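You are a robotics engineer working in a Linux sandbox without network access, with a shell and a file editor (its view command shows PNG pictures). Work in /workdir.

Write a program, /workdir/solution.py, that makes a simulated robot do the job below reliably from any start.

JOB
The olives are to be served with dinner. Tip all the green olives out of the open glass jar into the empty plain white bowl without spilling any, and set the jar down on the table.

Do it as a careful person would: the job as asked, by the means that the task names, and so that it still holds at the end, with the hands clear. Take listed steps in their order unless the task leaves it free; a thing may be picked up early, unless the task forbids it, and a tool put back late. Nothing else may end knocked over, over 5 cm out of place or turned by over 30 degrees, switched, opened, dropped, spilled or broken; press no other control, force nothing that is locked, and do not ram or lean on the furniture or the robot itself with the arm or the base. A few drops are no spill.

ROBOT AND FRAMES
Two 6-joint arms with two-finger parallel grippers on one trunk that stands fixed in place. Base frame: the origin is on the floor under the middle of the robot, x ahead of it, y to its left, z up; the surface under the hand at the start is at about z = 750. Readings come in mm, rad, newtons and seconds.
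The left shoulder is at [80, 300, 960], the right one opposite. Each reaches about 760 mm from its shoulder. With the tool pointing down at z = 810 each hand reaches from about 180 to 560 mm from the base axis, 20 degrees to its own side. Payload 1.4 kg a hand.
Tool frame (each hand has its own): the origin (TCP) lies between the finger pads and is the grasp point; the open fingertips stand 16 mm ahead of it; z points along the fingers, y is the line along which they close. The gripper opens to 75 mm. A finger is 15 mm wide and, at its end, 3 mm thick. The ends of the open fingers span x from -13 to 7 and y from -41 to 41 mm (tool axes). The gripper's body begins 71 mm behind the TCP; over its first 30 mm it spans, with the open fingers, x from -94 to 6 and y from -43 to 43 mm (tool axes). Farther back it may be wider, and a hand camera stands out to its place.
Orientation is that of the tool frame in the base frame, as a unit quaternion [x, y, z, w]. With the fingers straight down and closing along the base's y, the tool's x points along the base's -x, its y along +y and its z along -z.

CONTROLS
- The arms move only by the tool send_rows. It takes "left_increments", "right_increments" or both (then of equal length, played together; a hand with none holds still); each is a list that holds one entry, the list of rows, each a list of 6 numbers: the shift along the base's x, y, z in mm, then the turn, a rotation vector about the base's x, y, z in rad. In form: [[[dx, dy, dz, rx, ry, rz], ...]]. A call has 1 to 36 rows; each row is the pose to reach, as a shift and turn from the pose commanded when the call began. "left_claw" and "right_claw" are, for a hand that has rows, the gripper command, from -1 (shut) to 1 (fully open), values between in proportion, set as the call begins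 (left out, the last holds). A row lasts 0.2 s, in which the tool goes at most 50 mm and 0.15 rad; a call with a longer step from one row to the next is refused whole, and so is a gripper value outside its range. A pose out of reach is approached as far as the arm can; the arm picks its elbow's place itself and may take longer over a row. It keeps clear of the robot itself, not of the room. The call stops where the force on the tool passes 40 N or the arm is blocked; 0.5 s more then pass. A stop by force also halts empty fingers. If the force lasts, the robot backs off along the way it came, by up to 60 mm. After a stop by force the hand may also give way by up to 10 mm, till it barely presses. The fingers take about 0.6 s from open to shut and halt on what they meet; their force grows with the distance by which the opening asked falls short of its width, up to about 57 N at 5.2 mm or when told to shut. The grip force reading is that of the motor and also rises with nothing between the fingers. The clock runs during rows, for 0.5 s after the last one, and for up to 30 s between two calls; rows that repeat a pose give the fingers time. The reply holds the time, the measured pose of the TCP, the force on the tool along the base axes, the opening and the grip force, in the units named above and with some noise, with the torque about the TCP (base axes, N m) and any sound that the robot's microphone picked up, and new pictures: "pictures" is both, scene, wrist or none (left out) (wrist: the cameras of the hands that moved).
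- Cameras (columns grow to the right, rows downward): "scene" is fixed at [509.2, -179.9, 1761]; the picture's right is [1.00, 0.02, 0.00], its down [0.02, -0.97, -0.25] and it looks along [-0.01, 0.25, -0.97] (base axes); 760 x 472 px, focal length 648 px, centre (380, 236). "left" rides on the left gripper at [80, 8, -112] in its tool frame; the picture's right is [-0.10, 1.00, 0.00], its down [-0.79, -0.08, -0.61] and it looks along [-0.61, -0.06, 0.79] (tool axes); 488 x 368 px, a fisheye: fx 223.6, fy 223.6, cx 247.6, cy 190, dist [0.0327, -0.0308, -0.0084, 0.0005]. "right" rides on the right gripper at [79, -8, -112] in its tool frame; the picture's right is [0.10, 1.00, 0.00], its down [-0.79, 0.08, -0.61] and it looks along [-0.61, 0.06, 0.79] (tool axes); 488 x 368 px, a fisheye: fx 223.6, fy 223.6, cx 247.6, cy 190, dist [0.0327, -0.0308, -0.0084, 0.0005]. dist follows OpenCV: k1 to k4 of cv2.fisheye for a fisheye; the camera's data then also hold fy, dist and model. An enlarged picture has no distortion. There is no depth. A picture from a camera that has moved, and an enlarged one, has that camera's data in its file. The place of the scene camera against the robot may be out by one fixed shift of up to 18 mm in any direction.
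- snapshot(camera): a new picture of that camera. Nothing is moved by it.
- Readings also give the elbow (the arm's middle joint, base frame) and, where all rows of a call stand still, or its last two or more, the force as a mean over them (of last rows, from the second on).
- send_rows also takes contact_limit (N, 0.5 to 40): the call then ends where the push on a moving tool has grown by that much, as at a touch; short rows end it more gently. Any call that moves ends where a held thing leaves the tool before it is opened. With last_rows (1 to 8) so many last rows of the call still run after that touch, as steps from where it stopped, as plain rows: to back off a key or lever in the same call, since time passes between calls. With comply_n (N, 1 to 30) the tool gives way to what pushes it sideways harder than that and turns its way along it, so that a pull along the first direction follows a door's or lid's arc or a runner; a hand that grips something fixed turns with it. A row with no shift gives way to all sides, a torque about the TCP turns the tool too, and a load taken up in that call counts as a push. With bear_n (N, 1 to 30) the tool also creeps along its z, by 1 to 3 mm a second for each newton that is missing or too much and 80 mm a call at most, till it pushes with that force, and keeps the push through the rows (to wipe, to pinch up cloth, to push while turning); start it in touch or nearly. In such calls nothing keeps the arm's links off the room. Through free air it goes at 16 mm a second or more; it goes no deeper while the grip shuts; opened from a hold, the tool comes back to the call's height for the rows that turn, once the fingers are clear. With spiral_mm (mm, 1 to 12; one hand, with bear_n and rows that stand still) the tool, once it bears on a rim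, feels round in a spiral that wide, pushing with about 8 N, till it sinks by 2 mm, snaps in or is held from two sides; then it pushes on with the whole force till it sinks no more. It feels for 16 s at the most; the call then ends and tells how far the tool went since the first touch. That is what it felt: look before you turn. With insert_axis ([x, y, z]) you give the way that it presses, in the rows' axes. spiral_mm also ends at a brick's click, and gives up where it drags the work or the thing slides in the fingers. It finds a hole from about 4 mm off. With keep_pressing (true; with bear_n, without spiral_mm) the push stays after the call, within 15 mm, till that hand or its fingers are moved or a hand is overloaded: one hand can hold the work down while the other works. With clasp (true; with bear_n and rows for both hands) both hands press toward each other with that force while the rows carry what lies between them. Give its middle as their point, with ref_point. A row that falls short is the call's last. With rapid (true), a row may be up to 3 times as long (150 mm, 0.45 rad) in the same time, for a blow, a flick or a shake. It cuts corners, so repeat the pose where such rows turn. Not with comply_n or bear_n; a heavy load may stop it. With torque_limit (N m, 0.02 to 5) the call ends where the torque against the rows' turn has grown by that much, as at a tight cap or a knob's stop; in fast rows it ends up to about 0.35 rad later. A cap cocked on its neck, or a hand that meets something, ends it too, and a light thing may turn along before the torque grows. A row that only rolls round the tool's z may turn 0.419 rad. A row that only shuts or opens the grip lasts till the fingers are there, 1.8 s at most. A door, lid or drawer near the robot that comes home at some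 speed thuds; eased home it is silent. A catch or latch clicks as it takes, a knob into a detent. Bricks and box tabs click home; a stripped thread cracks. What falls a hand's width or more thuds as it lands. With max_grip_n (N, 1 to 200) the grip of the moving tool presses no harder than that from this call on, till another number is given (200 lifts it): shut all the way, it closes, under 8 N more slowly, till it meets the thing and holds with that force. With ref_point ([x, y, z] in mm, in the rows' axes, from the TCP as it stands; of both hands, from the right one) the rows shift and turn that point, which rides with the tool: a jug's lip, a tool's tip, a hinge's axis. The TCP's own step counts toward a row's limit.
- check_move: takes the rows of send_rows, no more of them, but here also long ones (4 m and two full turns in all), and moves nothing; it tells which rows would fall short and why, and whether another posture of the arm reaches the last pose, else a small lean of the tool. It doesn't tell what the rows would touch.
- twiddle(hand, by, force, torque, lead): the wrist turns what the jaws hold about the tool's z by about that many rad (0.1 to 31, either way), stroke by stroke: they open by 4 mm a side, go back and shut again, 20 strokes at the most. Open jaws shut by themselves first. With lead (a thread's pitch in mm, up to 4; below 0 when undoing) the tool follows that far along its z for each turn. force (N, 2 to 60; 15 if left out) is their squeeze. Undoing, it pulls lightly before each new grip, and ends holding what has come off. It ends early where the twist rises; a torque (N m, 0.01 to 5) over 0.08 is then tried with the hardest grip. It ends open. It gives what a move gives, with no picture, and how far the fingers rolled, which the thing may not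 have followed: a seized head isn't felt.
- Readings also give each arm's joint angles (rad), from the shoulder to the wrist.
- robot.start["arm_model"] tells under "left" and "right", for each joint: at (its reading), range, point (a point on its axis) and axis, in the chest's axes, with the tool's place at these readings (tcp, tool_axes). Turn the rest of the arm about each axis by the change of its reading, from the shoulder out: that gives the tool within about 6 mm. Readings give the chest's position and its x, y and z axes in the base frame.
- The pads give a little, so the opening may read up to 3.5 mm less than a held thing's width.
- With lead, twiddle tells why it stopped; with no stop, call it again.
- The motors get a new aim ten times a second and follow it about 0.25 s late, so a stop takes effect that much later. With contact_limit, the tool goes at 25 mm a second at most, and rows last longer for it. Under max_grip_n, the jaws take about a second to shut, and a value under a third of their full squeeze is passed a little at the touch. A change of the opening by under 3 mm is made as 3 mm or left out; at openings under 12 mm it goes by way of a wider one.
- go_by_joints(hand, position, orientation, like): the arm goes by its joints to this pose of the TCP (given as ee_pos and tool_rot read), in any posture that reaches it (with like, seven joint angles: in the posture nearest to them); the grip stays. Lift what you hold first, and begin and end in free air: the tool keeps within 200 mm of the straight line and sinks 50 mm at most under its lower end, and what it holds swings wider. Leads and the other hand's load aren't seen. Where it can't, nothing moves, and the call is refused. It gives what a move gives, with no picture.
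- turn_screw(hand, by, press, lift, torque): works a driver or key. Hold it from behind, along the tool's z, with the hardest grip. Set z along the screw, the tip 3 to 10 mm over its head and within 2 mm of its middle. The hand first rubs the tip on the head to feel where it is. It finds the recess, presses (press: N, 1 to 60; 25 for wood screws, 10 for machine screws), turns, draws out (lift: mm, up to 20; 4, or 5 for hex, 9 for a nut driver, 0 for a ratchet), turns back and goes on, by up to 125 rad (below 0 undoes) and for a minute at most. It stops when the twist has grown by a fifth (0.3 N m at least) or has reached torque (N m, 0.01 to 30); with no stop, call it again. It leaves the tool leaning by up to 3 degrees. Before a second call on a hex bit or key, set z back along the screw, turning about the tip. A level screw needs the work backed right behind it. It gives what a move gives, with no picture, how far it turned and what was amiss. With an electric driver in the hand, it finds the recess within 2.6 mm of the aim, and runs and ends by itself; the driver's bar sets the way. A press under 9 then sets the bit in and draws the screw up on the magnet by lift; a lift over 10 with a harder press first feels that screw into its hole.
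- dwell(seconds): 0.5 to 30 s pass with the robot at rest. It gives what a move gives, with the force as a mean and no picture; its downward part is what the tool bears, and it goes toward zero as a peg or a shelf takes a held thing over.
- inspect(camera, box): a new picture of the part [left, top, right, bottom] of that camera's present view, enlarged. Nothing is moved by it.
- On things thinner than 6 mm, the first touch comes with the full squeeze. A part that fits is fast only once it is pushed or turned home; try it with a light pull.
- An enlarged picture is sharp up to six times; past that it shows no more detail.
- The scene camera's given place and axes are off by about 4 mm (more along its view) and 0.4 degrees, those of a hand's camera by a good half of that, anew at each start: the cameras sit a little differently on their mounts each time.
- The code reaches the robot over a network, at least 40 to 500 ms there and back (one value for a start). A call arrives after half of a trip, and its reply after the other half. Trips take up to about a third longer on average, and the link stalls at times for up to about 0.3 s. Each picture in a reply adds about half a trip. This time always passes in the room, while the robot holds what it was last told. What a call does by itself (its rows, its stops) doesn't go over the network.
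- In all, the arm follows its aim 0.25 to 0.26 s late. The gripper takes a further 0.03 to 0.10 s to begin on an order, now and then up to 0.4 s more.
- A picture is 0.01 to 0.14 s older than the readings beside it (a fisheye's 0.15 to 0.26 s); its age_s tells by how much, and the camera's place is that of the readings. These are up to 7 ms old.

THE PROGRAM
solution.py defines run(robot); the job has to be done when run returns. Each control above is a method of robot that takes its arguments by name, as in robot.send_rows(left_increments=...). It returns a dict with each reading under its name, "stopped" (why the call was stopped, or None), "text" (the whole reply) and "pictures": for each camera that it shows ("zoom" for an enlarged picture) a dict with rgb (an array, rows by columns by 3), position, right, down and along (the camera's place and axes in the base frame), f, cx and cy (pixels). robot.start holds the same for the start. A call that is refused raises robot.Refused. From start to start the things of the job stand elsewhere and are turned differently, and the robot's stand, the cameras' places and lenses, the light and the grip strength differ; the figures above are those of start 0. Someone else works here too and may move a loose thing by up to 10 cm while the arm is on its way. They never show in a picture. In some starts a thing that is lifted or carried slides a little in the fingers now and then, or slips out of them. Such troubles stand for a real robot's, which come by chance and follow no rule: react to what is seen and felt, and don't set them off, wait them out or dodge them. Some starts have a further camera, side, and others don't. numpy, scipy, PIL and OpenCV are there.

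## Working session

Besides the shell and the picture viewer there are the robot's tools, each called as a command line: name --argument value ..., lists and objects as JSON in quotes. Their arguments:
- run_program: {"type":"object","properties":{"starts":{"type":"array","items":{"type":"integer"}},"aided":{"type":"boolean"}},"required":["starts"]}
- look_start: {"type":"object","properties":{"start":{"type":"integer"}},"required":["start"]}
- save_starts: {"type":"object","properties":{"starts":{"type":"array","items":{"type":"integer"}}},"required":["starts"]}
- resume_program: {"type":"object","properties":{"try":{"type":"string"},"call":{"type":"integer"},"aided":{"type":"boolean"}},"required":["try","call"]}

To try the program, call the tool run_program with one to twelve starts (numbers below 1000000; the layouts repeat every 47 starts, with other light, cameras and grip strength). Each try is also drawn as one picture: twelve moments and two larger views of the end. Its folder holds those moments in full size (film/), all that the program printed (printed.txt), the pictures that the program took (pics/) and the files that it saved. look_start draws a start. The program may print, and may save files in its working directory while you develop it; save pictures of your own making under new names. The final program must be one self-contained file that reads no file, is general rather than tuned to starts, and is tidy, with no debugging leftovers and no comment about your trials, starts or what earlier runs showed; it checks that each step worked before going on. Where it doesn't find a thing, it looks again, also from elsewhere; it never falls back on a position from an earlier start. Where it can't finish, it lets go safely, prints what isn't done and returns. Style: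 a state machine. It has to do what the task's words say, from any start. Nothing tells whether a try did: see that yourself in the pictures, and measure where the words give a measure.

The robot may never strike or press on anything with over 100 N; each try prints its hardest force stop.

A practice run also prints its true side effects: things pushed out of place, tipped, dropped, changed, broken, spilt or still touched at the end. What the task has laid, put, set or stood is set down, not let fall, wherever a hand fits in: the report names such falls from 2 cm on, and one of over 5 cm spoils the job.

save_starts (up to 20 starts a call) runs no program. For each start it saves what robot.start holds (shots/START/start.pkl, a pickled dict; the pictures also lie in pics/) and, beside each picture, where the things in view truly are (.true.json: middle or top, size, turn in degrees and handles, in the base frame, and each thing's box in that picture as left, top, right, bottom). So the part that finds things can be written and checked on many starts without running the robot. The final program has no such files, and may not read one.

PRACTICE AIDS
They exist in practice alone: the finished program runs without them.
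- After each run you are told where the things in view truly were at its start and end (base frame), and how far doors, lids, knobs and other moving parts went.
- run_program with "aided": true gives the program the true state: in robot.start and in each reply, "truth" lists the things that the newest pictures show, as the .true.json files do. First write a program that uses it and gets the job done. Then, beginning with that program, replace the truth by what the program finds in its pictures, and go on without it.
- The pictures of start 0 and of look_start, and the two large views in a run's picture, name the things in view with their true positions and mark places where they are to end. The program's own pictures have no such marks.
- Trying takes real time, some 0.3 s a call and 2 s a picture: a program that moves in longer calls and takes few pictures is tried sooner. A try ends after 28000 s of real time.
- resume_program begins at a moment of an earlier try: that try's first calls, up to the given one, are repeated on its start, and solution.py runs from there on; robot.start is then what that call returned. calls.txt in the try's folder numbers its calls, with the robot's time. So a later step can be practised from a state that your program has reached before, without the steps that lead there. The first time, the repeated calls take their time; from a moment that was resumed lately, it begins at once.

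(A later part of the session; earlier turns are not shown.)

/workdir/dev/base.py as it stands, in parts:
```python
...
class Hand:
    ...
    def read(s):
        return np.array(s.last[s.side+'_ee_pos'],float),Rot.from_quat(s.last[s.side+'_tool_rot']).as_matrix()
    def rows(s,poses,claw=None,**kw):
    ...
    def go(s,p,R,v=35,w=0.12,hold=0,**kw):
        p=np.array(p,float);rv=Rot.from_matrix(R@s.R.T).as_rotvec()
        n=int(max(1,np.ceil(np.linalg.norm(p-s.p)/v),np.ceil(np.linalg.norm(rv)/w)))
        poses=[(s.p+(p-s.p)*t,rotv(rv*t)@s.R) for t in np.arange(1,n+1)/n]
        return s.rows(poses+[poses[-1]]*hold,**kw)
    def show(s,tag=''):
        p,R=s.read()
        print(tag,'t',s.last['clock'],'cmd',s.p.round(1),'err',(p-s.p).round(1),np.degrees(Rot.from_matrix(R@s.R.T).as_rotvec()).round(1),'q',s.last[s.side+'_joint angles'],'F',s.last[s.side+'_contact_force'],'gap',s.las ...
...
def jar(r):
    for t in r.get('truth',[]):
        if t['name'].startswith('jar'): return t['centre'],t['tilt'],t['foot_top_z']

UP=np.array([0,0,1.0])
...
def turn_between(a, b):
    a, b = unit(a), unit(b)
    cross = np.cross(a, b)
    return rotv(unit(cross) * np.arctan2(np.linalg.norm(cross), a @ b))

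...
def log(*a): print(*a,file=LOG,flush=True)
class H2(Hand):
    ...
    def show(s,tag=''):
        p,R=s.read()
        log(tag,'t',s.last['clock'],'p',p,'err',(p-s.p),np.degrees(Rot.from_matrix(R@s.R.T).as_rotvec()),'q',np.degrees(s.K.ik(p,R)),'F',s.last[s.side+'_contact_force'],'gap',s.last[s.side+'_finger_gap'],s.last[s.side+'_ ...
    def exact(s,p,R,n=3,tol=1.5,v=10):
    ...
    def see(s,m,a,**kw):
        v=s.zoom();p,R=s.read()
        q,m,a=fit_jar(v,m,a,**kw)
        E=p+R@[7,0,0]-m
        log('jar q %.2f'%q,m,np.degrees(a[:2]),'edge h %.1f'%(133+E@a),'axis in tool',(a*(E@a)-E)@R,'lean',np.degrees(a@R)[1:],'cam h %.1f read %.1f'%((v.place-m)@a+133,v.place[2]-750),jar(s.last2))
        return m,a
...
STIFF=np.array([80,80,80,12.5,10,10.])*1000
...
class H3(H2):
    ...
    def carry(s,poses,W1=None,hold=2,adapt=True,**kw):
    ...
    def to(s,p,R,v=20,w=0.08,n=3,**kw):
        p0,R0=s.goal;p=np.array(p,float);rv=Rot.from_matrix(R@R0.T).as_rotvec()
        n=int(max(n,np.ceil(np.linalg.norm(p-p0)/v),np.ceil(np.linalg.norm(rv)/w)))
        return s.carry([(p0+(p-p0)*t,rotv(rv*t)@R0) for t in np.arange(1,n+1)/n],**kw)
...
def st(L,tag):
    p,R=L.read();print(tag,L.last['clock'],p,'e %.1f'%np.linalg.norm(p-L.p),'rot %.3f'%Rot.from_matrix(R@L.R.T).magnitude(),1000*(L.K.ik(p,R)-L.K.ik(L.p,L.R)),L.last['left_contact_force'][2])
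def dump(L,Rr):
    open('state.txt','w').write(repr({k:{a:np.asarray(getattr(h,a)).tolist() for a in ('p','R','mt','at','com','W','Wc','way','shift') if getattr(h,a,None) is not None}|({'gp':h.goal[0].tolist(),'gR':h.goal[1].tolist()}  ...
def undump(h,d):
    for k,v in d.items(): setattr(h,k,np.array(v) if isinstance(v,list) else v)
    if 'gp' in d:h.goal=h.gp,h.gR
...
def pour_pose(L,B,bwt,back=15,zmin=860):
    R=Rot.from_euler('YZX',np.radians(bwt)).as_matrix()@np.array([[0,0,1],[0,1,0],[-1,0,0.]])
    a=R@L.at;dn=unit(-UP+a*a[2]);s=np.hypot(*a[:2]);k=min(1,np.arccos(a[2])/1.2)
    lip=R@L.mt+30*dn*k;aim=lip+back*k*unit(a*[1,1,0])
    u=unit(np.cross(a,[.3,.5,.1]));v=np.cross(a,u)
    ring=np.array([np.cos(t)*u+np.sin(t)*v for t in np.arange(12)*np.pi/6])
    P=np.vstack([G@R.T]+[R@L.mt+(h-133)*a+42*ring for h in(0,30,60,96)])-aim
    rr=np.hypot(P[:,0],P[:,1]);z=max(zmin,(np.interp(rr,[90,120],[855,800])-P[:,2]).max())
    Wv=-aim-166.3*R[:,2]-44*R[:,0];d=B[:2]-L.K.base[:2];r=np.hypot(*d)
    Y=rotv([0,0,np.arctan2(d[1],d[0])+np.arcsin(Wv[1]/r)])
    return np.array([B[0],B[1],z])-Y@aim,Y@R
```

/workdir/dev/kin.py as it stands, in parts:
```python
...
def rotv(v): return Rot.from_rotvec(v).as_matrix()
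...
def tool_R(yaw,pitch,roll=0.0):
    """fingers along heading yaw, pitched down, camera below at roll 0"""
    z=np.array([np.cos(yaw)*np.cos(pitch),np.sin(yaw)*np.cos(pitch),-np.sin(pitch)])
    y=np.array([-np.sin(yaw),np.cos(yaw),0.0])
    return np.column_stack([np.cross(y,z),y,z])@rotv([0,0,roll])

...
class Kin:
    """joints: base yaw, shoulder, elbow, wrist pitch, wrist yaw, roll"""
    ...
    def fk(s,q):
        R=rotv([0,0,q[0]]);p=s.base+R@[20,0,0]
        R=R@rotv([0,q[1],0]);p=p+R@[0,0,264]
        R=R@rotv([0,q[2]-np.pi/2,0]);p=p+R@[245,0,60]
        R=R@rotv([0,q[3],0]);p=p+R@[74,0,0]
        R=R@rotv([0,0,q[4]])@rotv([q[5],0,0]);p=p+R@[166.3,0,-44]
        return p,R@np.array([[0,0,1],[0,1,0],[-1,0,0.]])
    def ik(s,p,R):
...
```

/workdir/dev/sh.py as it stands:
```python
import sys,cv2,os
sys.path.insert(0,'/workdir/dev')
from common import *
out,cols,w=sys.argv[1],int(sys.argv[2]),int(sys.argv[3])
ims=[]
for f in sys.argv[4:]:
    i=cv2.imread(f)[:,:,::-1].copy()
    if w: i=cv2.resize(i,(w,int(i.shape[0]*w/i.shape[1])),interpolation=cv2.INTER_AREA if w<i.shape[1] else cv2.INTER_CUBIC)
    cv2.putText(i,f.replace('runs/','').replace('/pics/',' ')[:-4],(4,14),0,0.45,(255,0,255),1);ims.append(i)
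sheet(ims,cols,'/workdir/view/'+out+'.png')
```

View /workdir/view/a.png

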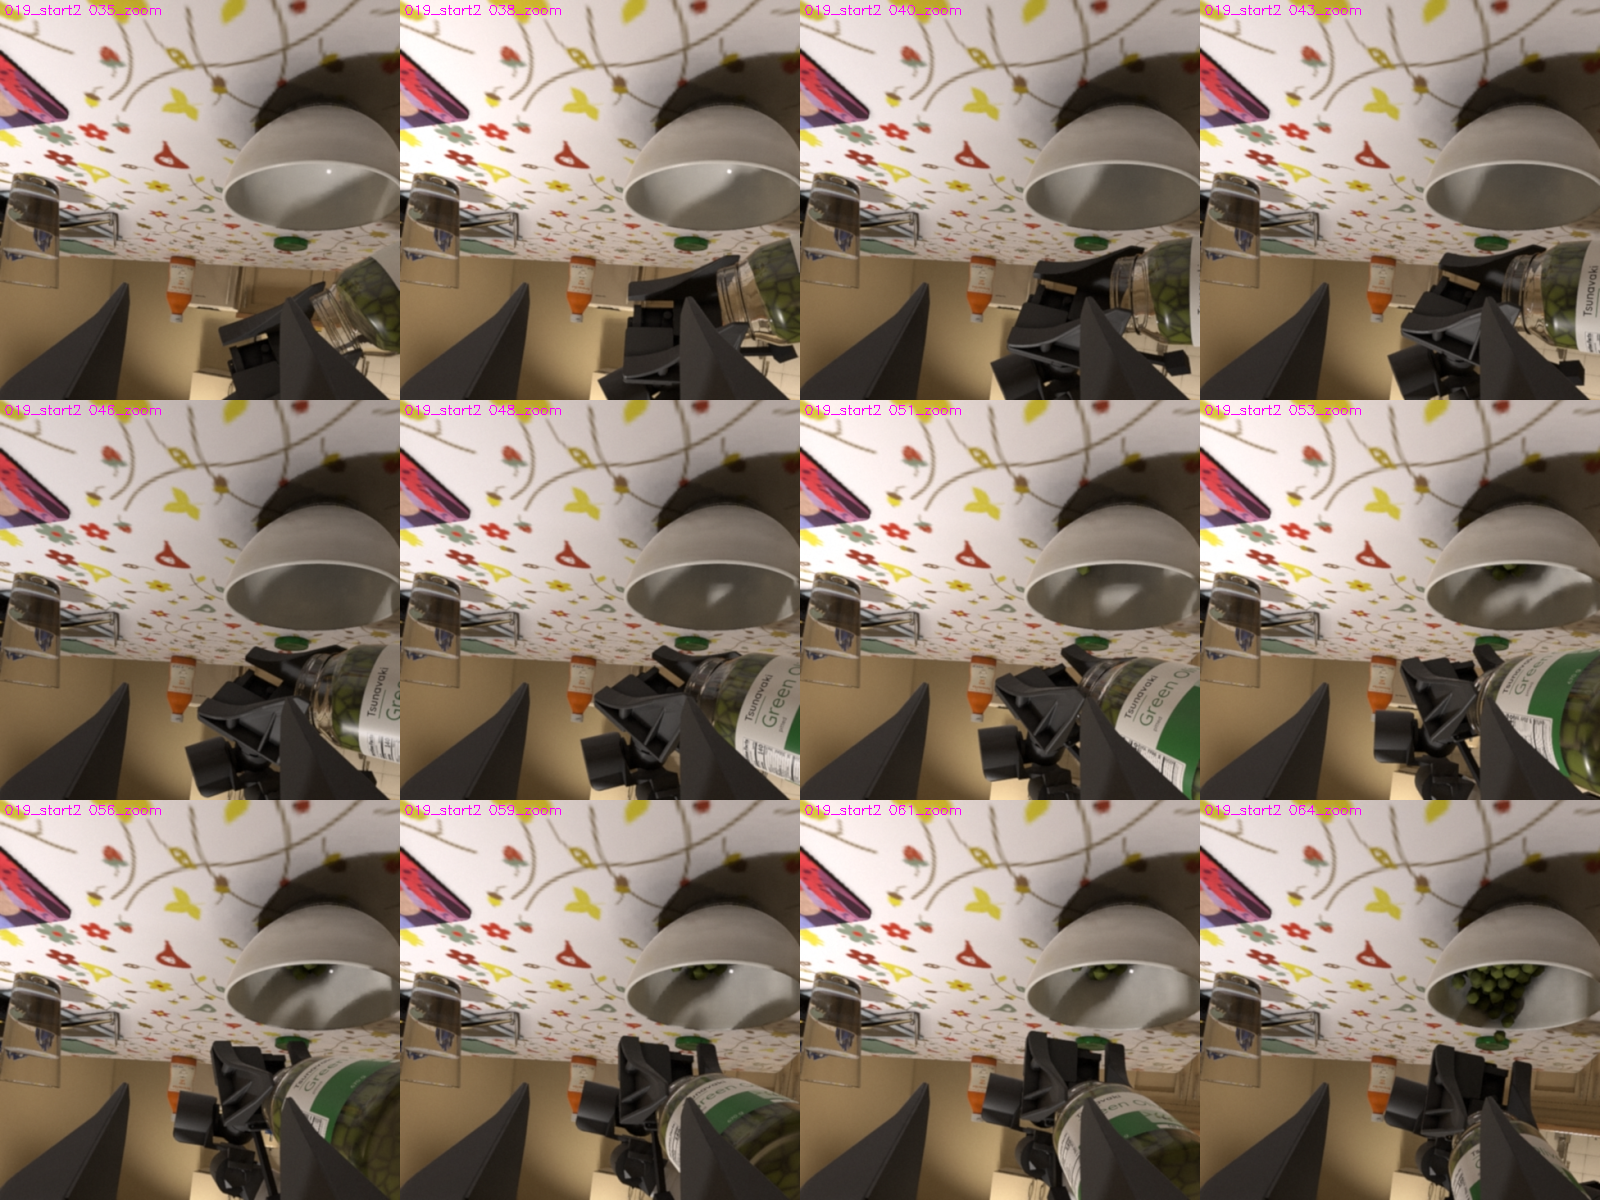

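View /workdir/view/b.png

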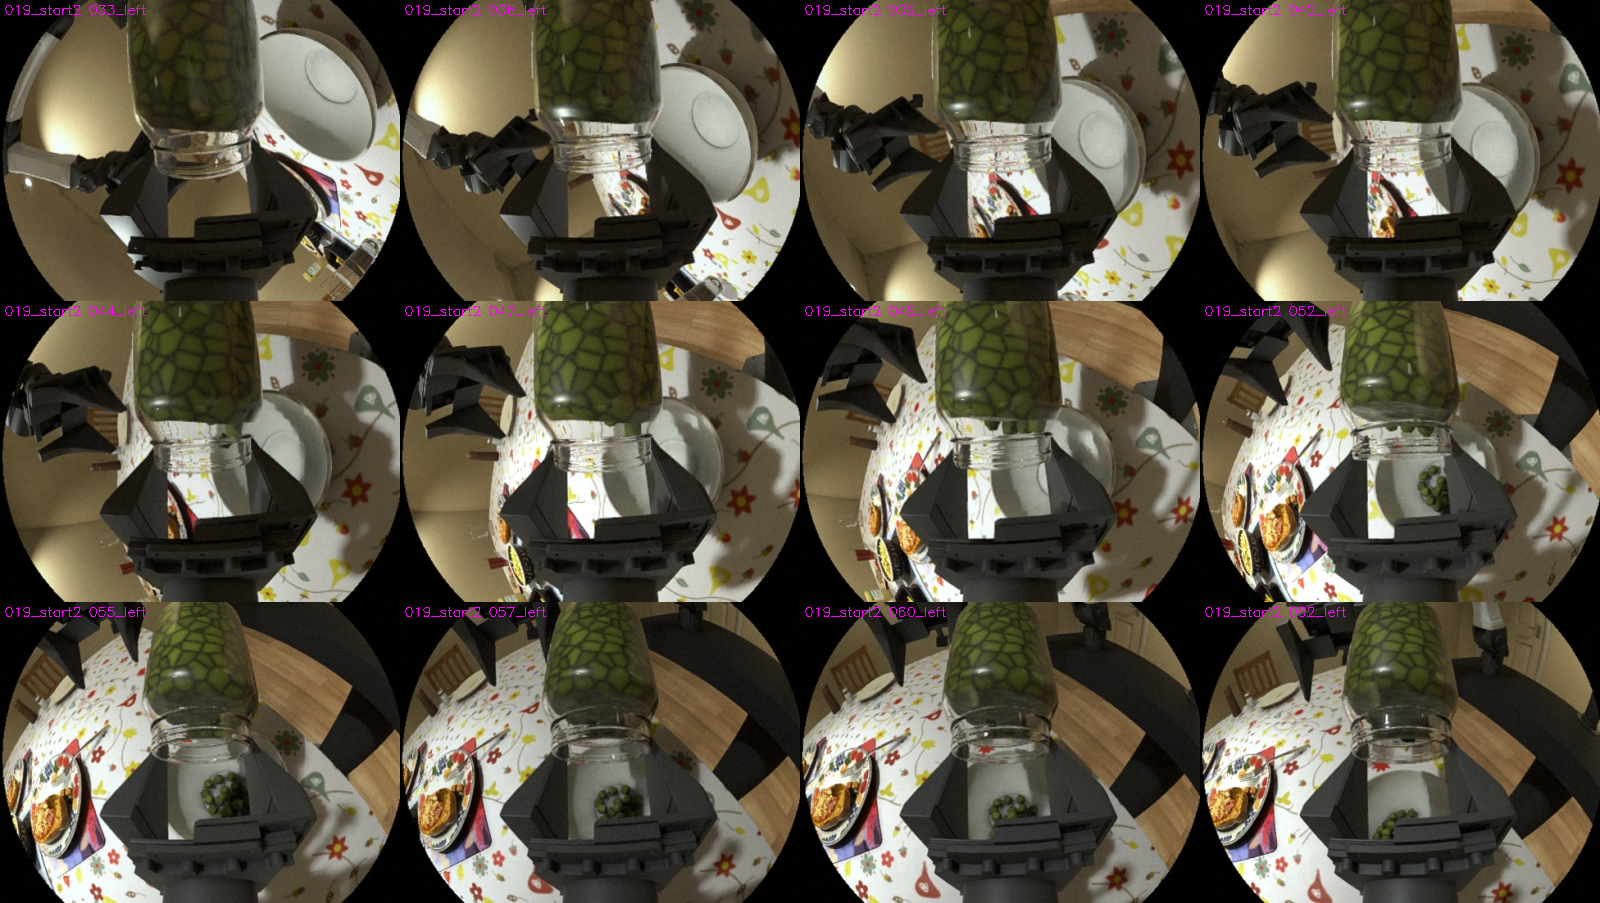

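```bash
cd /workdir && ls runs/019_start2/film; python3 - <<'E'
import cv2,glob
f=sorted(glob.glob('/workdir/runs/019_start2/film/*'))[-1]
i=cv2.imread('/workdir/runs/019_start2/film.png');print(i.shape)
a=cv2.resize(cv2.imread(f),None,fx=1.3,fy=1.3);b=cv2.imread('/workdir/runs/019_start2/pics/064_zoom.png');b=cv2.resize(b,(a.shape[0],a.shape[0]))
import numpy as np
cv2.imwrite('/workdir/view/a.png',np.hstack([a,b]))
E
```

```text
00_0s.png
01_12s.png
02_19s.png
03_32s.png
04_39s.png
05_55s.png
06_62s.png
07_72s.png
08_80s.png
09_94s.png
10_103s.png
11_112s.png
(1000, 1280, 3)
```

View /workdir/view/a.png

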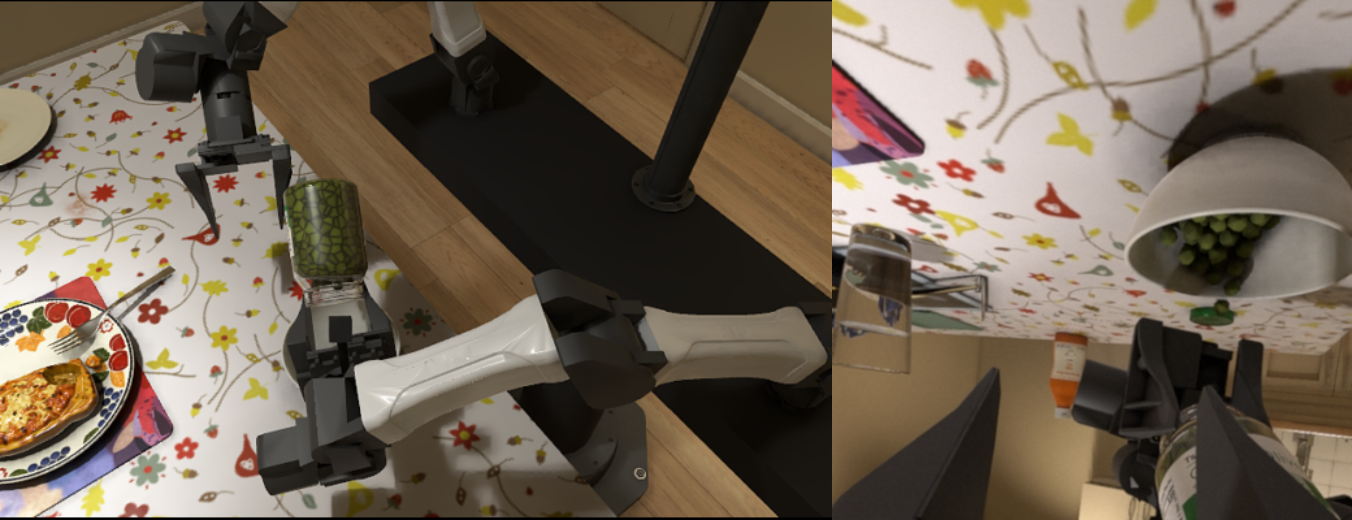

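```bash
cd /workdir && cat > dev/p2.py <<'E'
import sys; sys.path.insert(0,'/workdir/dev')
from kin import *
np.set_printoptions(suppress=True,precision=1,linewidth=170)
K=Kin('left');STIFF=np.array([80,80,80,12.5,10,10.])*1000
def levers(q,pt):
    def z(q):
        p,R=K.fk(q);return (p+R@pt)[2]
    return np.array([(z(q+1e-4*e)-z(q))/1e-4 for e in np.eye(6)])
def pose(r,g,t,phi,z):
    h=np.array([np.cos(g),np.sin(g),0]);R=rotv(h*t)@tool_R(g,phi,np.pi)
    return K.base*[1,1,0]+[r,0,z]-10*h,R
phi=np.radians(15);at=np.array([np.cos(phi),0,-np.sin(phi)]);com=-68*at
print('      ',' '.join('%4d'%g for g in range(-100,21,5)))
for r in (400,480,560,600,640,700,760):
    print('r',r)
    for t,z in ((0,885),(0,980),(30,970),(60,930),(90,890),(110,885),(130,885),(150,885),(175,895)):
        row=[]
        for g in range(-100,21,5):
            p,R=pose(r,np.radians(g),np.radians(t),phi,z);q=K.ik(p,R)
            if np.isnan(q[0]) or q[2]<0.55: row.append('   .');continue
            qc=q+6.5*levers(q,com)/STIFF
            bad=[i+1 for i in (3,4,5) if abs(qc[i])>(0,0,0,1.48,1.45,1.92)[i]]
            row.append('  j%d'%bad[0] if bad else '%4d'%(1000*Rot.from_matrix(K.fk(qc)[1]@R.T).magnitude()))
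        print('%6d'%t,' '.join(row))
E
python3 dev/p2.py
```

```text
       -100  -95  -90  -85  -80  -75  -70  -65  -60  -55  -50  -45  -40  -35  -30  -25  -20  -15  -10   -5    0    5   10   15   20
r 400
     0    .   j4   j4   j4   j4   88  102  115  121   j6   j6   j6   j6   j6   j4   j4   j4   j4   j4   j4   j4   j4   j4   j4   j4
     0    .   j4   j4   j4   j4   j4  102  116  123   j6   j6   j6   j6   j6   j6   j6   j6   j6   j6   j6   j6   j6   j6   j6   j6
    30    .   j4   j4   j4   j4  117   j5  135  136   j6   j6   j6   j6   j6   j6   j6   j6   j6   j6   j6   j6   j6   j6   j6   j6
    60    .   j4   j4   j4   j5   j5   j5  139  142  148  154  161  168   j4   j4   j4   j4   j4   j4   j4   j4   j4   j4   j4   j4
    90    .    .   j4   j4   j4   j4   j4   j4   j4   j4   j4   j4   j4   j4   j4   j4   j4   j4   j4   j4   j4   j4   j4   j4   j4
   110    .    .   j4   j4   j4   j4   j4   j4   j4   j4   j4   j4   j4   j4   j4   j4   j4   j4   j4   j4   j4   j4   j4   j4   j4
   130    .   j4   j4   j4   j4   j4   j4   j4   j4   j4   j4   j4   j4   j4   j4   j4   j4   j4   j4   j4   j4   j4   j4   j4   j4
   150    .   j4   j4   j4   j4   j4   j4   j4   j4   j4   j4   j4   j4   j4   j4   j4   j4   j4   j4   j4   j4   j4   j4   j4   j4
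   175    .   j4   j4   j4   j4   j4   j4   j4   j4   j4   j4   j4   j4   j4   j4   j4   j4   j4   j4   j4   j4   j4   j4   j4   j4
r 480
     0    .    .    .    .   j4  103  117  126   j6   j6   j6   j6   j6   j6   j6   j6   j6   j4   j4   j4   j4   j4   j4   j4   j6
     0    .    .    .    .    .   j4  118  128   j6   j6   j6   j6   j6   j6   j6   j6   j6   j6   j6   j6   j6   j6   j6   j6   j6
    30    .    .    .    .   j4   j5  141  143  146   j6   j6   j6   j6   j6   j6   j6   j6   j6   j6   j6   j6   j6   j6   j6   j6
    60    .    .    .   j4   j5   j5  148  152  158  165  172  178   j6   j6   j6   j6   j4   j4   j4   j4   j4   j4   j4   j6   j6
    90    .    .    .    .   j5  138  146  154  161   j4   j4   j4   j4   j4   j4   j4   j4   j4   j4   j4   j4   j4   j4   j4   j4
   110    .    .    .    .   j4   j4   j4   j4   j4   j4   j4   j4   j4   j4   j4   j4   j4   j4   j4   j4   j4   j4   j4   j4   j4
   130    .    .    .    .   j4   j4   j4   j4   j4   j4   j4   j4   j4   j4   j4   j4   j4   j4   j4   j4   j4   j4   j4   j4   j4
   150    .    .    .    .   j4   j4   j4   j4   j4   j4   j4   j4   j4   j4   j4   j4   j4   j4   j4   j4   j4   j4   j4   j4   j4
   175    .    .    .    .    .   j4   j4   j4   j4   j4   j4   j4   j4   j4   j4   j4   j4   j4   j4   j4   j4   j4   j4   j4   j4
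r 560
     0    .    .    .    .    .    .  129   j6   j6   j6   j6   j6   j6   j6   j6   j6   j6   j6   j6   j6   j6   j6   j6   j6   j6
     0    .    .    .    .    .    .    .   j6   j6   j6   j6   j6   j6   j6   j6   j6   j6   j6   j6   j6   j6   j6   j6   j6   j6
    30    .    .    .    .    .  145  150  153   j6   j6   j6   j6   j6   j6   j6   j6   j6   j6   j6   j6   j6   j6   j6   j6   j6
    60    .    .    .    .   j5  157  161  166  173  180  186   j6   j6   j6   j6   j6   j6   j6   j6   j6   j6   j6   j6   j6   j6
    90    .    .    .   j5   j5  155  163  170  178  185  191  197  202  207   j4   j4   j4   j4   j4   j4   j4   j4   j4   j4   j4
   110    .    .    .    .   j4  155  160  167  174  181   j4   j4   j4   j4   j4   j4   j4   j4   j4   j4   j4   j4   j4   j4   j4
   130    .    .    .    .    .   j4   j4   j4   j4   j4   j4   j4   j4   j4   j4   j4   j4   j4   j4   j4   j4   j4   j4   j4   j4
   150    .    .    .    .    .    .   j4   j4   j4   j4   j4   j4   j4   j4   j4   j4   j4   j4   j4   j4   j4   j4   j4   j4   j4
   175    .    .    .    .    .    .    .   j4   j4   j4   j4   j4   j4   j4   j4   j4   j4   j4   j4   j4   j4   j4   j4   j4   j4
r 600
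     0    .    .    .    .    .    .    .   j6   j6   j6   j6   j6   j6   j6   j6   j6   j6   j6   j6   j6   j6   j6   j6   j6   j6
     0    .    .    .    .    .    .    .   j6   j6   j6   j6   j6   j6   j6   j6   j6   j6   j6   j6   j6   j6   j6   j6   j6   j6
    30    .    .    .    .    .    .  154  158   j6   j6   j6   j6   j6   j6   j6   j6   j6   j6   j6   j6   j6   j6   j6   j6   j6
    60    .    .    .    .    .  162  167  173  180  187  193   j6   j6   j6   j6   j6   j6   j6   j6   j6   j6   j6   j6   j6   j6
    90    .    .    .    .  155  163  171  178  185  192  199  204  209  213  216  217  217  215  211   j4   j4  191  182  171  159
   110    .    .    .    .    .  162  168  175  182  189  195  201  206  210   j4   j4   j4   j4   j4   j4   j4   j4   j4   j4   j4
   130    .    .    .    .    .    .  162  166  173  179  186   j4   j4   j4   j4   j4   j4   j4   j4   j4   j4   j4   j4   j4   j4
   150    .    .    .    .    .    .    .   j4   j4   j4   j4   j4   j4   j4   j4   j4   j4   j4   j4   j4   j4   j4   j4   j4   j4
   175    .    .    .    .    .    .    .   j4   j4   j4   j4   j4   j4   j4   j4   j4   j4   j4   j4   j4   j4   j4   j4   j4   j4
r 640
     0    .    .    .    .    .    .    .    .   j6   j6   j6   j6   j6   j6   j6   j6   j6   j6   j6   j6   j6   j6   j6   j6   j6
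     0    .    .    .    .    .    .    .    .   j6   j6   j6   j6   j6   j6   j6   j6   j6   j6   j6   j6   j6   j6   j6   j6   j6
    30    .    .    .    .    .    .    .    .   j6   j6   j6   j6   j6   j6   j6   j6   j6   j6   j6   j6   j6   j6   j6   j6   j6
    60    .    .    .    .    .    .    .  180  186  193  200   j6   j6   j6   j6   j6   j6   j6   j6   j6   j6   j6   j6   j6   j6
    90    .    .    .    .    .    .    .  186  193  199  205  211  215  219  221  223  222  220  217  212  205  197  188  177  166
   110    .    .    .    .    .    .    .  182  189  196  202  208  212  216  219  220  220  219  216  211  205  197  188  179  168
   130    .    .    .    .    .    .    .    .  180  186  193  199  204  209  212   j4   j4   j4   j4   j4   j4   j4   j4   j4   j4
   150    .    .    .    .    .    .    .    .  167  173  179  185  192   j4   j4   j4   j4   j4   j4   j4   j4   j4   j4   j4   j4
   175    .    .    .    .    .    .    .    .    .   j4   j4   j4   j4   j4   j4   j4   j4   j4   j4   j4   j4   j4   j4   j4   j4
r 700
     0    .    .    .    .    .    .    .    .    .    .    .   j6   j6   j6   j6   j6   j6   j6   j6   j6   j6   j6   j6   j6   j6
     0    .    .    .    .    .    .    .    .    .    .    .   j6   j6   j6   j6   j6   j6   j6   j6   j6   j6   j6   j6   j6   j6
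    30    .    .    .    .    .    .    .    .    .    .    .   j6   j6   j6   j6   j6   j6   j6   j6   j6   j6   j6   j6   j6   j6
    60    .    .    .    .    .    .    .    .    .    .  209   j6   j6   j6   j6   j6   j6   j6   j6   j6   j6   j6   j6   j6   j6
    90    .    .    .    .    .    .    .    .    .    .  216  221  225  228  230  231  230  228  225  220  213  206  197  187  176
   110    .    .    .    .    .    .    .    .    .    .    .  218  222  225  228  229  229  227  224  219  213  206  197  188  178
   130    .    .    .    .    .    .    .    .    .    .    .  209  214  218  221  223  224  224  222  219  214  208  200  192  183
   150    .    .    .    .    .    .    .    .    .    .    .  196  202  207  211  215  217  219  219  217  214  210  205  198  191
   175    .    .    .    .    .    .    .    .    .    .    .  176  183  190  196  202  207  211  213  215  215  214  211  207  202
r 760
     0    .    .    .    .    .    .    .    .    .    .    .    .    .    .    .    .   j6   j6   j6   j6   j6   j6   j6   j6   j6
     0    .    .    .    .    .    .    .    .    .    .    .    .    .    .    .    .   j6   j6   j6   j6   j6   j6   j6   j6   j6
    30    .    .    .    .    .    .    .    .    .    .    .    .    .    .    .   j6   j6   j6   j6   j6   j6   j6   j6   j6   j6
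    60    .    .    .    .    .    .    .    .    .    .    .    .    .    .    .   j6   j6   j6   j6   j6   j6   j6   j6   j6   j6
    90    .    .    .    .    .    .    .    .    .    .    .    .    .    .    .    .  239  236  233  228  222  214  205  196  186
   110    .    .    .    .    .    .    .    .    .    .    .    .    .    .    .    .  237  235  232  228  222  215  206  197  188
   130    .    .    .    .    .    .    .    .    .    .    .    .    .    .    .    .  233  232  230  227  222  216  210  202  193
   150    .    .    .    .    .    .    .    .    .    .    .    .    .    .    .    .  227  227  227  226  223  219  214  208  201
   175    .    .    .    .    .    .    .    .    .    .    .    .    .    .    .    .  216  220  222  223  223  222  220  216  212
```

```bash
cd /workdir && cat >> dev/base.py <<'E'
def rev_pose(m,a,yaw,phi,h,depth):
    R0=turn_between(UP,a);R=R0@tool_R(yaw,phi,np.pi)
    return m+(h-133)*a+R0@[np.cos(yaw),np.sin(yaw),0]*depth-R@[-16,0,5],R
def place(K,pt,target,bwt):
    R=Rot.from_euler('YZX',np.radians(bwt)).as_matrix()@np.array([[0,0,1],[0,1,0],[-1,0,0.]])
    Wv=R@(np.array([-44,0,-166.3])-pt);d=np.asarray(target)[:2]-K.base[:2]
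    Y=rotv([0,0,np.arctan2(d[1],d[0])+np.arcsin(Wv[1]/np.hypot(*d))])
    return target-Y@R@pt,Y@R
def best_yaw(K,m,a,phi):
    best=[]
    for y in np.radians(np.arange(-150,0,0.5)):
        q=K.ik(*rev_pose(m,a,y,phi,120,0))
        if not np.isnan(q[0]):best.append((min(1.92-abs(q[5]),1.536-abs(q[3]),q[2]-0.45),y))
    return max(best)[1]
def grasp2(L,J,phi):
    m=np.array([J[0],J[1],888.]);a=UP
    def P(h,d):
        y=best_yaw(L.K,m,a,phi);p,R=rev_pose(m,a,y,phi,h,0);q=L.K.ik(p,R);q[0]-=d/np.hypot(*(p-L.K.base)[:2]);return L.K.fk(q)
    L.go(L.p+[0,0,100],L.R)
    q0=L.K.ik(L.p,L.R);q1=L.K.ik(*P(200,-90));n=int(np.abs(q1-q0).sum()/0.14)+1
    L.rows([L.K.fk(q0+(q1-q0)*k/n) for k in range(1,n+1)]);L.show('up')
    L.exact(*P(160,-70),n=1);L.show('look')
    m,a=L.see(m,a);a=UP
    L.exact(*P(150,0),n=2)
    m,a=L.see(m,a,reach=0.1,spread=0.06);a=UP
    L.exact(*P(145,0),n=3)
    L.exact(*P(123,0),n=2,v=5)
    m,a=L.see(m,a,reach=0.08,spread=0.04);a=UP
    L.exact(*P(119,0),n=2,v=5)
    L.go(L.p,L.R,claw=-1,hold=4);L.show('shut')
    return L.see(m,a,reach=0.08,spread=0.04)
E
cp dev/base.py solution.py; cat >> solution.py <<'E'
def run(robot):
    T={t['name']:t for t in robot.start['truth']}
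    J=np.array(T['jar of green olives']['centre']);B=np.array(T['cereal bowl']['centre'])
    L=H3(robot,'left');Rr=H2(robot,'right')
    Rr.go(Rr.p+[0,0,60],Rr.R)
    Rr.go([480,-260,940],tool_R(1.3,0.55,0.));Rr.show()
    m,a=grasp2(L,J,0.24)
    robot.inspect(camera='right',box=[230,80,350,200])
    p,R=L.read();L.mt=(m-p)@R;L.at=UP@R;L.com=L.mt-75*L.at
    L.goal=p,R;L.W=6;L.Wc=0
    for h in (15,40,90):
        r=L.to(p+[0,0,h],R,v=10,n=6,hold=0,pictures='wrist');st(L,h)
        if r['stopped']:break
    dump(L,Rr)
E
```

```text
(no output)
```

run_program --starts '[2]' --aided true

```text
start 2: the program ran to its end; ended at 43 s after 21 calls; force stops 0; side effects: pickle jar is still touched; picture: runs/020_start2/film.png
truly, at the start (base frame, mm): jar of green olives middle [485.0, 98.0, 816.0], turned 50.0 degrees; cereal bowl middle [448.0, -74.0, 784.0], turned -156.0 degrees; lid middle [500.0, 300.0, 757.0], turned -90.0 degrees; dinner fork middle [655.0, -333.0, 772.0], turned 19.0 degrees; piece of stuffing middle [713.0, -270.0, 769.0], turned -51.0 degrees; piece of stuffing middle [734.0, -277.0, 768.0], turned -90.0 degrees; place mat middle [781.0, -276.0, 752.0], turned -90.0 degrees; dinner plate middle [790.0, -284.0, 765.0], turned -90.0 degrees; stuffed squash middle [803.0, -239.0, 783.0]
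truly, at the end (base frame, mm): jar of green olives middle [484.0, 98.0, 905.0], turned 50.0 degrees; cereal bowl middle [448.0, -74.0, 784.0], turned -156.0 degrees; dinner fork middle [655.0, -333.0, 772.0], turned 19.0 degrees; lid middle [500.0, 300.0, 757.0], turned -90.0 degrees; piece of stuffing middle [713.0, -270.0, 769.0], turned -51.0 degrees; piece of stuffing middle [734.0, -277.0, 768.0], turned -90.0 degrees; place mat middle [781.0, -276.0, 752.0], turned -90.0 degrees; dinner plate middle [790.0, -284.0, 765.0], turned -90.0 degrees; stuffed squash middle [803.0, -239.0, 783.0]; pint glass middle [857.0, -2.0, 829.0], turned -90.0 degrees
15 38.2 [482.1  96.6 892.7] e 33.7 rot 0.100 [-0.6 36.7  8.4 -6.8 94.6  4.7] -6.2
40 40.6 [483.6  96.6 922.1] e 33.3 rot 0.111 [ -0.2  19.7  27.6 -43.5 108.  -20.9] -6.4
90 43.1 [481.3  97.3 971.5] e 34.0 rot 0.111 [  0.7  41.9  -4.3  35.1 105.2  37.6] -4.7
```

```bash
cd /workdir && cat runs/020_start2/log.txt | cut -c1-230; python3 dev/sh.py a 3 500 runs/020_start2/pics/*zoom.png $(ls runs/020_start2/pics/*left.png | tail -1)
```

```text
 t 4.6 p [ 479.4 -259.3  941.7] err [-0.6  0.7  1.7] [-0.5 -0.2 -0.1] q [-10.6  26.4  90.2  55.2  57.7 -80.7] F [1.3, 0.5, 0.5] gap 75.1 0.1 ([485.0, 98.0, 816.0], 0, [750.0, 883.0])
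up t 11.9 p [514.6 182.2 976.4] err [-1.  -1.4  4.7] [ 0.7 -0.9 -0.4] q [  6.9  49.4  73.7  66.8 -75.4 -78.7] F [-5.0, -4.0, 1.2] gap 75.1 0.1 ([485.0, 98.0, 816.0], 0, [750.0, 883.0])
   exact [-0.2 -1.3 -2.1]
look t 14.3 p [510.  163.  929.6] err [1.1 0.8 3.5] [ 0.6 -0.6 -0.1] q [  4.5  54.4  76.3  60.  -75.8 -79.3] F [-0.2, -0.1, 0.5] gap 75.1 0.1 ([485.0, 98.0, 816.0], 0, [750.0, 883.0])
fingers 0.5995281778961847 [ 1.4  0.9 -1.7]
jar q 0.27 [480.5 101.9 883.1] [1.9 7.6] edge h 194.6 axis in tool [19.5 29.3 47.1] lean [ -1.8 -20.9] cam h 300.6 read 281.6 ([485.0, 98.0, 816.0], 0, [750.0, 883.0])
   exact [-1.7 -0.2 -2.8]
   exact [-0.3 -0.1 -1.6]
jar q 0.37 [481.4  97.7 886.9] [0.4 8.4] edge h 168.2 axis in tool [-0.7 -1.2 -1.7] lean [  1.  -21.5] cam h 275.7 read 267.2 ([485.0, 98.0, 816.0], 0, [750.0, 883.0])
   exact [-1.2  0.1 -0. ]
   exact [ 1.8 -0.5  1.7]
   exact [-1.1  0.3 -2.2]
jar q 0.38 [482.5  95.3 881.4] [3.  3.1] edge h 149.8 axis in tool [ 0.1 -3.1  0.8] lean [ -2.2 -16.7] cam h 249.9 read 243.5 ([485.0, 98.0, 816.0], 0, [750.0, 883.0])
   exact [ 0.3 -0.7 -2.5]
   exact [-0.9  0.5 -2.4]
shut t 33.6 p [482.7  96.8 881.7] err [ 0.5  0.  -3.5] [0.  0.6 0.1] q [ -4.2  59.8  78.1  52.5 -75.9 -79.9] F [3.3, 0.3, -0.7] gap 67.0 54.8 ([485.0, 98.0, 817.0], 0, [750.0, 883.0])
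jar q 0.44 [483.7  99.2 881.6] [0.7 9.6] edge h 139.1 axis in tool [-2.1 -0.6 -4.9] lean [  1.  -22.9] cam h 248.5 read 234.1 ([485.0, 98.0, 817.0], 0, [750.0, 883.0])
carry t 38.2 W 6.73 p [482.1  96.6 892.7] err [-0.6 -0.2 -4. ] q [ -4.2  58.5  78.   54.5 -76.  -79.6] dq [-0.   0.7 -0.1  0.  -0.1  0.3] F None gap 66.3 ([485.0, 98.0, 825.0], 1, [758.0, 893.0]) None
carry t 40.6 W 6.66 p [483.6  96.6 922.1] err [ 0.9 -0.2  0.4] q [ -4.2  54.2  78.5  55.9 -75.9 -81.1] dq [-0.  -0.5  0.8 -2.  -0.  -1.2] F None gap 66.3 ([487.0, 98.0, 855.0], 2, [786.0, 923.0]) None
carry t 43.1 W 6.69 p [481.3  97.3 971.5] err [-1.4  0.5 -0.2] q [ -4.1  50.4  73.8  68.3 -76.  -77.7] dq [ 0.   0.8 -1.   2.5 -0.1  2.2] F None gap 66.3 ([484.0, 98.0, 905.0], 1, [837.0, 972.0]) None
```

View /workdir/view/a.png

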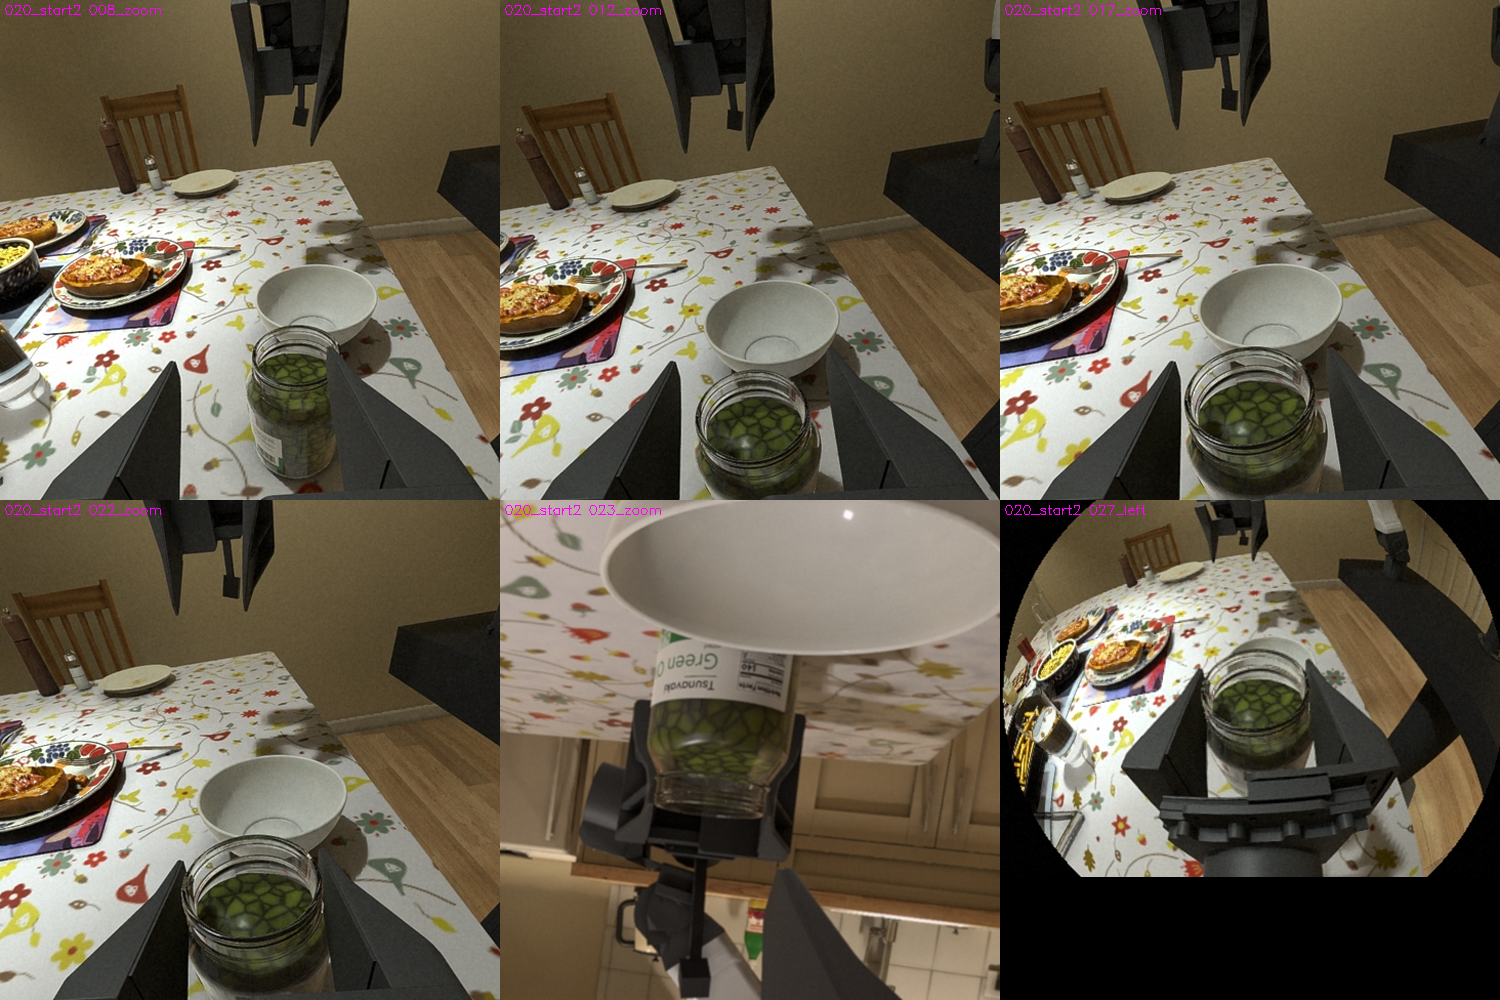

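```bash
cd /workdir && cp dev/base.py solution.py; echo "STATE=$(cat runs/020_start2/state.txt)" >> solution.py; cat >> solution.py <<'E'
PATH=((70,-75,-75),(40,-72,-75),(15,-70,-75),(15,-70,-65),(15,-70,-60),(15,-70,-55),(15,-70,-50),(15,-70,-45),(15,-70,-40),(15,-70,-35),(15,-70,-30),(15,-70,-25),(15,-70,-20),(15,-70,-15),(15,-70,-10),(15,-70,0),(15,-70,10))
def run(robot):
    B=np.array([448,-74.])
    L=H3(robot,'left');Rr=H2(robot,'right');undump(L,STATE['L']);undump(Rr,STATE['R'])
    cur=np.array([100,-76,-80.])
    Rr.go([440,-270,900],tool_R(1.45,0.5,0.));Rr.show()
    r=L.to(*pour_pose(L,B,cur,back=10,zmin=845));st(L,'over')
    for nxt in PATH:
        nxt=np.array(nxt,float);n=int(np.abs(nxt-cur).max()/2)+2
        poses=[pour_pose(L,B,cur+(nxt-cur)*k/n,back=10,zmin=845) for k in range(1,n+1)];cur=nxt
        r=L.carry(poses,hold=10,pictures='wrist');st(L,'%s tilt %d W %.1f'%(nxt,jar(r)[1],L.W))
        x=robot.inspect(camera='right',box=[160,20,340,200])
        if 'sound' in r['text']:print(r['text'][-200:])
        if r['stopped']:break
    log(r['text']);dump(L,Rr)
E
sed -i 's/np.interp(rr,\[90,120\],\[855,800\])/np.interp(rr,[85,100],[840,775])/' solution.py
python3 - <<'E'
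exec(open('/workdir/solution.py').read())
class L: K=Kin('left')
undump(L,STATE['L']);print(L.mt,L.at*100)
for x in ((100,-76,-80),)+PATH:
    p,R=pour_pose(L,np.array([448,-74.]),x,10,845);print(x,p,np.degrees(np.arccos((R@L.at)[2])).round(),np.degrees(L.K.ik(p,R)),100*R@L.at,100*R[:,2])
print(np.degrees(Kin('right').ik(np.array([440,-270,900]),tool_R(1.45,0.5,0.))))
E
```

```text
[-0.7 -0.8 -2.4] [ 97.1   1.  -24. ]
(100, -76, -80) [446.3 -76.  973.3] 0.0 [nan nan nan nan nan nan] [ -0.4   0.4 100. ] [-45.8 -85.7 -23.8]
(70, -75, -75) [462.3 -83.2 972.4] 35.0 [-25.6  66.2  41.8  51.9 -75.  -75. ] [-52.3  24.   81.8] [-33.8 -90.9 -24.3]
(40, -72, -75) [466.5 -84.  907.7] 65.0 [-25.5  61.1  70.3  -1.4 -72.  -75. ] [-84.3  33.6  41.9] [-19.6 -96.  -19.9]
(15, -70, -75) [456.4 -79.7 888.6] 90.0 [-25.6  60.2  85.5 -40.7 -70.  -75. ] [-93.8  34.6  -0.3] [-10.9 -99.   -8.9]
(15, -70, -65) [451.7 -78.1 888.8] 100.0 [-25.8  58.1  87.6 -40.7 -70.  -65. ] [-91.7  36.1 -17.1] [-11.1 -99.   -8.9]
(15, -70, -60) [449.5 -77.2 888.3] 105.0 [-25.9  57.2  88.7 -40.9 -70.  -60. ] [-89.5  36.7 -25.3] [-11.3 -99.   -8.9]
(15, -70, -55) [447.4 -76.3 887.4] 109.0 [-26.   56.3  89.9 -41.1 -70.  -55. ] [-86.6  37.3 -33.3] [-11.5 -98.9  -8.9]
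(15, -70, -50) [445.4 -75.3 886.1] 114.0 [-26.1  55.4  91.1 -41.5 -70.  -50. ] [-83.1  37.7 -41. ] [-11.6 -98.9  -8.9]
(15, -70, -45) [443.5 -74.3 884.3] 119.0 [-26.2  54.6  92.3 -41.9 -70.  -45. ] [-78.9  38.  -48.3] [-11.8 -98.9  -8.9]
(15, -70, -40) [441.7 -73.3 882.2] 124.0 [-26.3  53.8  93.6 -42.5 -70.  -40. ] [-74.   38.2 -55.3] [-11.9 -98.9  -8.9]
(15, -70, -35) [440.2 -72.2 879.7] 128.0 [-26.3  53.1  95.  -43.1 -70.  -35. ] [-68.6  38.2 -61.9] [-12.1 -98.9  -8.9]
(15, -70, -30) [438.9 -70.9 876.9] 133.0 [-26.4  52.5  96.3 -43.8 -70.  -30. ] [-62.7  38.1 -68. ] [-12.2 -98.9  -8.9]
(15, -70, -25) [437.9 -69.6 873.7] 137.0 [-26.4  52.   97.6 -44.6 -70.  -25. ] [-56.2  37.9 -73.5] [-12.3 -98.8  -8.9]
(15, -70, -20) [437.2 -68.2 870.2] 142.0 [-26.5  51.6  98.9 -45.5 -70.  -20. ] [-49.4  37.5 -78.5] [-12.3 -98.8  -8.9]
(15, -70, -15) [436.9 -66.6 864.5] 146.0 [-26.5  51.6 100.2 -46.8 -70.  -15. ] [-42.1  36.9 -82.8] [-12.3 -98.8  -8.9]
(15, -70, -10) [437.1 -64.8 862. ] 150.0 [-26.4  51.2 101.4 -47.6 -70.  -10. ] [-34.6  36.3 -86.5] [-12.2 -98.9  -8.9]
(15, -70, 0) [439.9 -60.9 861.7] 157.0 [-26.2  49.9 103.5 -48.4 -70.   -0. ] [-18.7  34.7 -91.9] [-11.8 -98.9  -8.9]
(15, -70, 10) [447.2 -58.2 860.9] 161.0 [-25.8  49.4 104.4 -48.8 -70.   10. ] [ -2.3  33.  -94.4] [-11.2 -99.   -8.9]
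[ -14.4   32.    93.6   67.9   60.5 -105.4]
```

```bash
cd /workdir && sed -i 's/cur=np.array(\[100,-76,-80.\])/cur=np.array([78,-75,-98.])/; s/Rr.go(\[440,-270,900\],tool_R(1.45,0.5,0.))/Rr.go([420,-260,900],tool_R(1.3,0.5,0.))/; s/PATH=((70,-75,-75),/PATH=((60,-75,-85),/' solution.py; sed -i 's/    r=L.to(\*pour_pose(L,B,cur,back=10,zmin=845));st(L,.over.)/    q0=L.K.ik(*L.goal);q1=L.K.ik(*pour_pose(L,B,cur,back=10,zmin=845));r=L.carry([L.K.fk(q0+(q1-q0)*k\/12) for k in range(1,13)]);st(L,"over")/' solution.py; tail -16 solution.py
```

```text
STATE={'L': {'p': [486.48170531761525, 97.67071844181933, 1005.0923198360991], 'R': [[-0.041784900744157256, -0.9948519498018489, -0.09232345338677747], [-0.1338174560005767, 0.09714410608074892, -0.9862331930752007], [0.9901246944397127, -0.028855166421834076, -0.1371877138501608]], 'mt': [-0.6789525626892066, -0.7513276938076049, -2.438107826995523], 'at': [0.9707126358627725, 0.010071093601575987, -0.2400323970842625], 'com': [-73.48240025239714, -1.5066597139258038, 15.564321954324164], 'W': 6.692206736646891, 'Wc': 6.6565026748968945, 'way': [-0.0, 0.49999999999916905, 0.4999994449839448, -0.2889104383235998, 0.4999849723871067, -0.01944094937555303], 'shift': [1.4230663914510235, 0.8956886600928874, -1.7160129676492297], 'gp': [482.7, 96.8, 971.7], 'gR': [[-0.017998380145786724, -0.9932646061854434, -0.11446169844713983], [-0.2395684388405045, 0.11542961133497984, -0.9639932406083453], [0.9707126358627725, 0.010071093601575987, -0.2400323970842625]]}, 'R': {'p': [480.0, -260.0, 940.0], 'R': [[-0.13981822147598305, -0.963558185417193, 0.22804931102465406], [-0.5036395578491673, 0.26749882862458757, 0.821456981499317], [-0.8525245220595057, 8.099015955394552e-17, -0.5226872289306594]]}}
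PATH=((60,-75,-85),(40,-72,-75),(15,-70,-75),(15,-70,-65),(15,-70,-60),(15,-70,-55),(15,-70,-50),(15,-70,-45),(15,-70,-40),(15,-70,-35),(15,-70,-30),(15,-70,-25),(15,-70,-20),(15,-70,-15),(15,-70,-10),(15,-70,0),(15,-70,10))
def run(robot):
    B=np.array([448,-74.])
    L=H3(robot,'left');Rr=H2(robot,'right');undump(L,STATE['L']);undump(Rr,STATE['R'])
    cur=np.array([78,-75,-98.])
    Rr.go([420,-260,900],tool_R(1.3,0.5,0.));Rr.show()
    q0=L.K.ik(*L.goal);q1=L.K.ik(*pour_pose(L,B,cur,back=10,zmin=845));r=L.carry([L.K.fk(q0+(q1-q0)*k/12) for k in range(1,13)]);st(L,"over")
    for nxt in PATH:
        nxt=np.array(nxt,float);n=int(np.abs(nxt-cur).max()/2)+2
        poses=[pour_pose(L,B,cur+(nxt-cur)*k/n,back=10,zmin=845) for k in range(1,n+1)];cur=nxt
        r=L.carry(poses,hold=10,pictures='wrist');st(L,'%s tilt %d W %.1f'%(nxt,jar(r)[1],L.W))
        x=robot.inspect(camera='right',box=[160,20,340,200])
        if 'sound' in r['text']:print(r['text'][-200:])
        if r['stopped']:break
    log(r['text']);dump(L,Rr)
```

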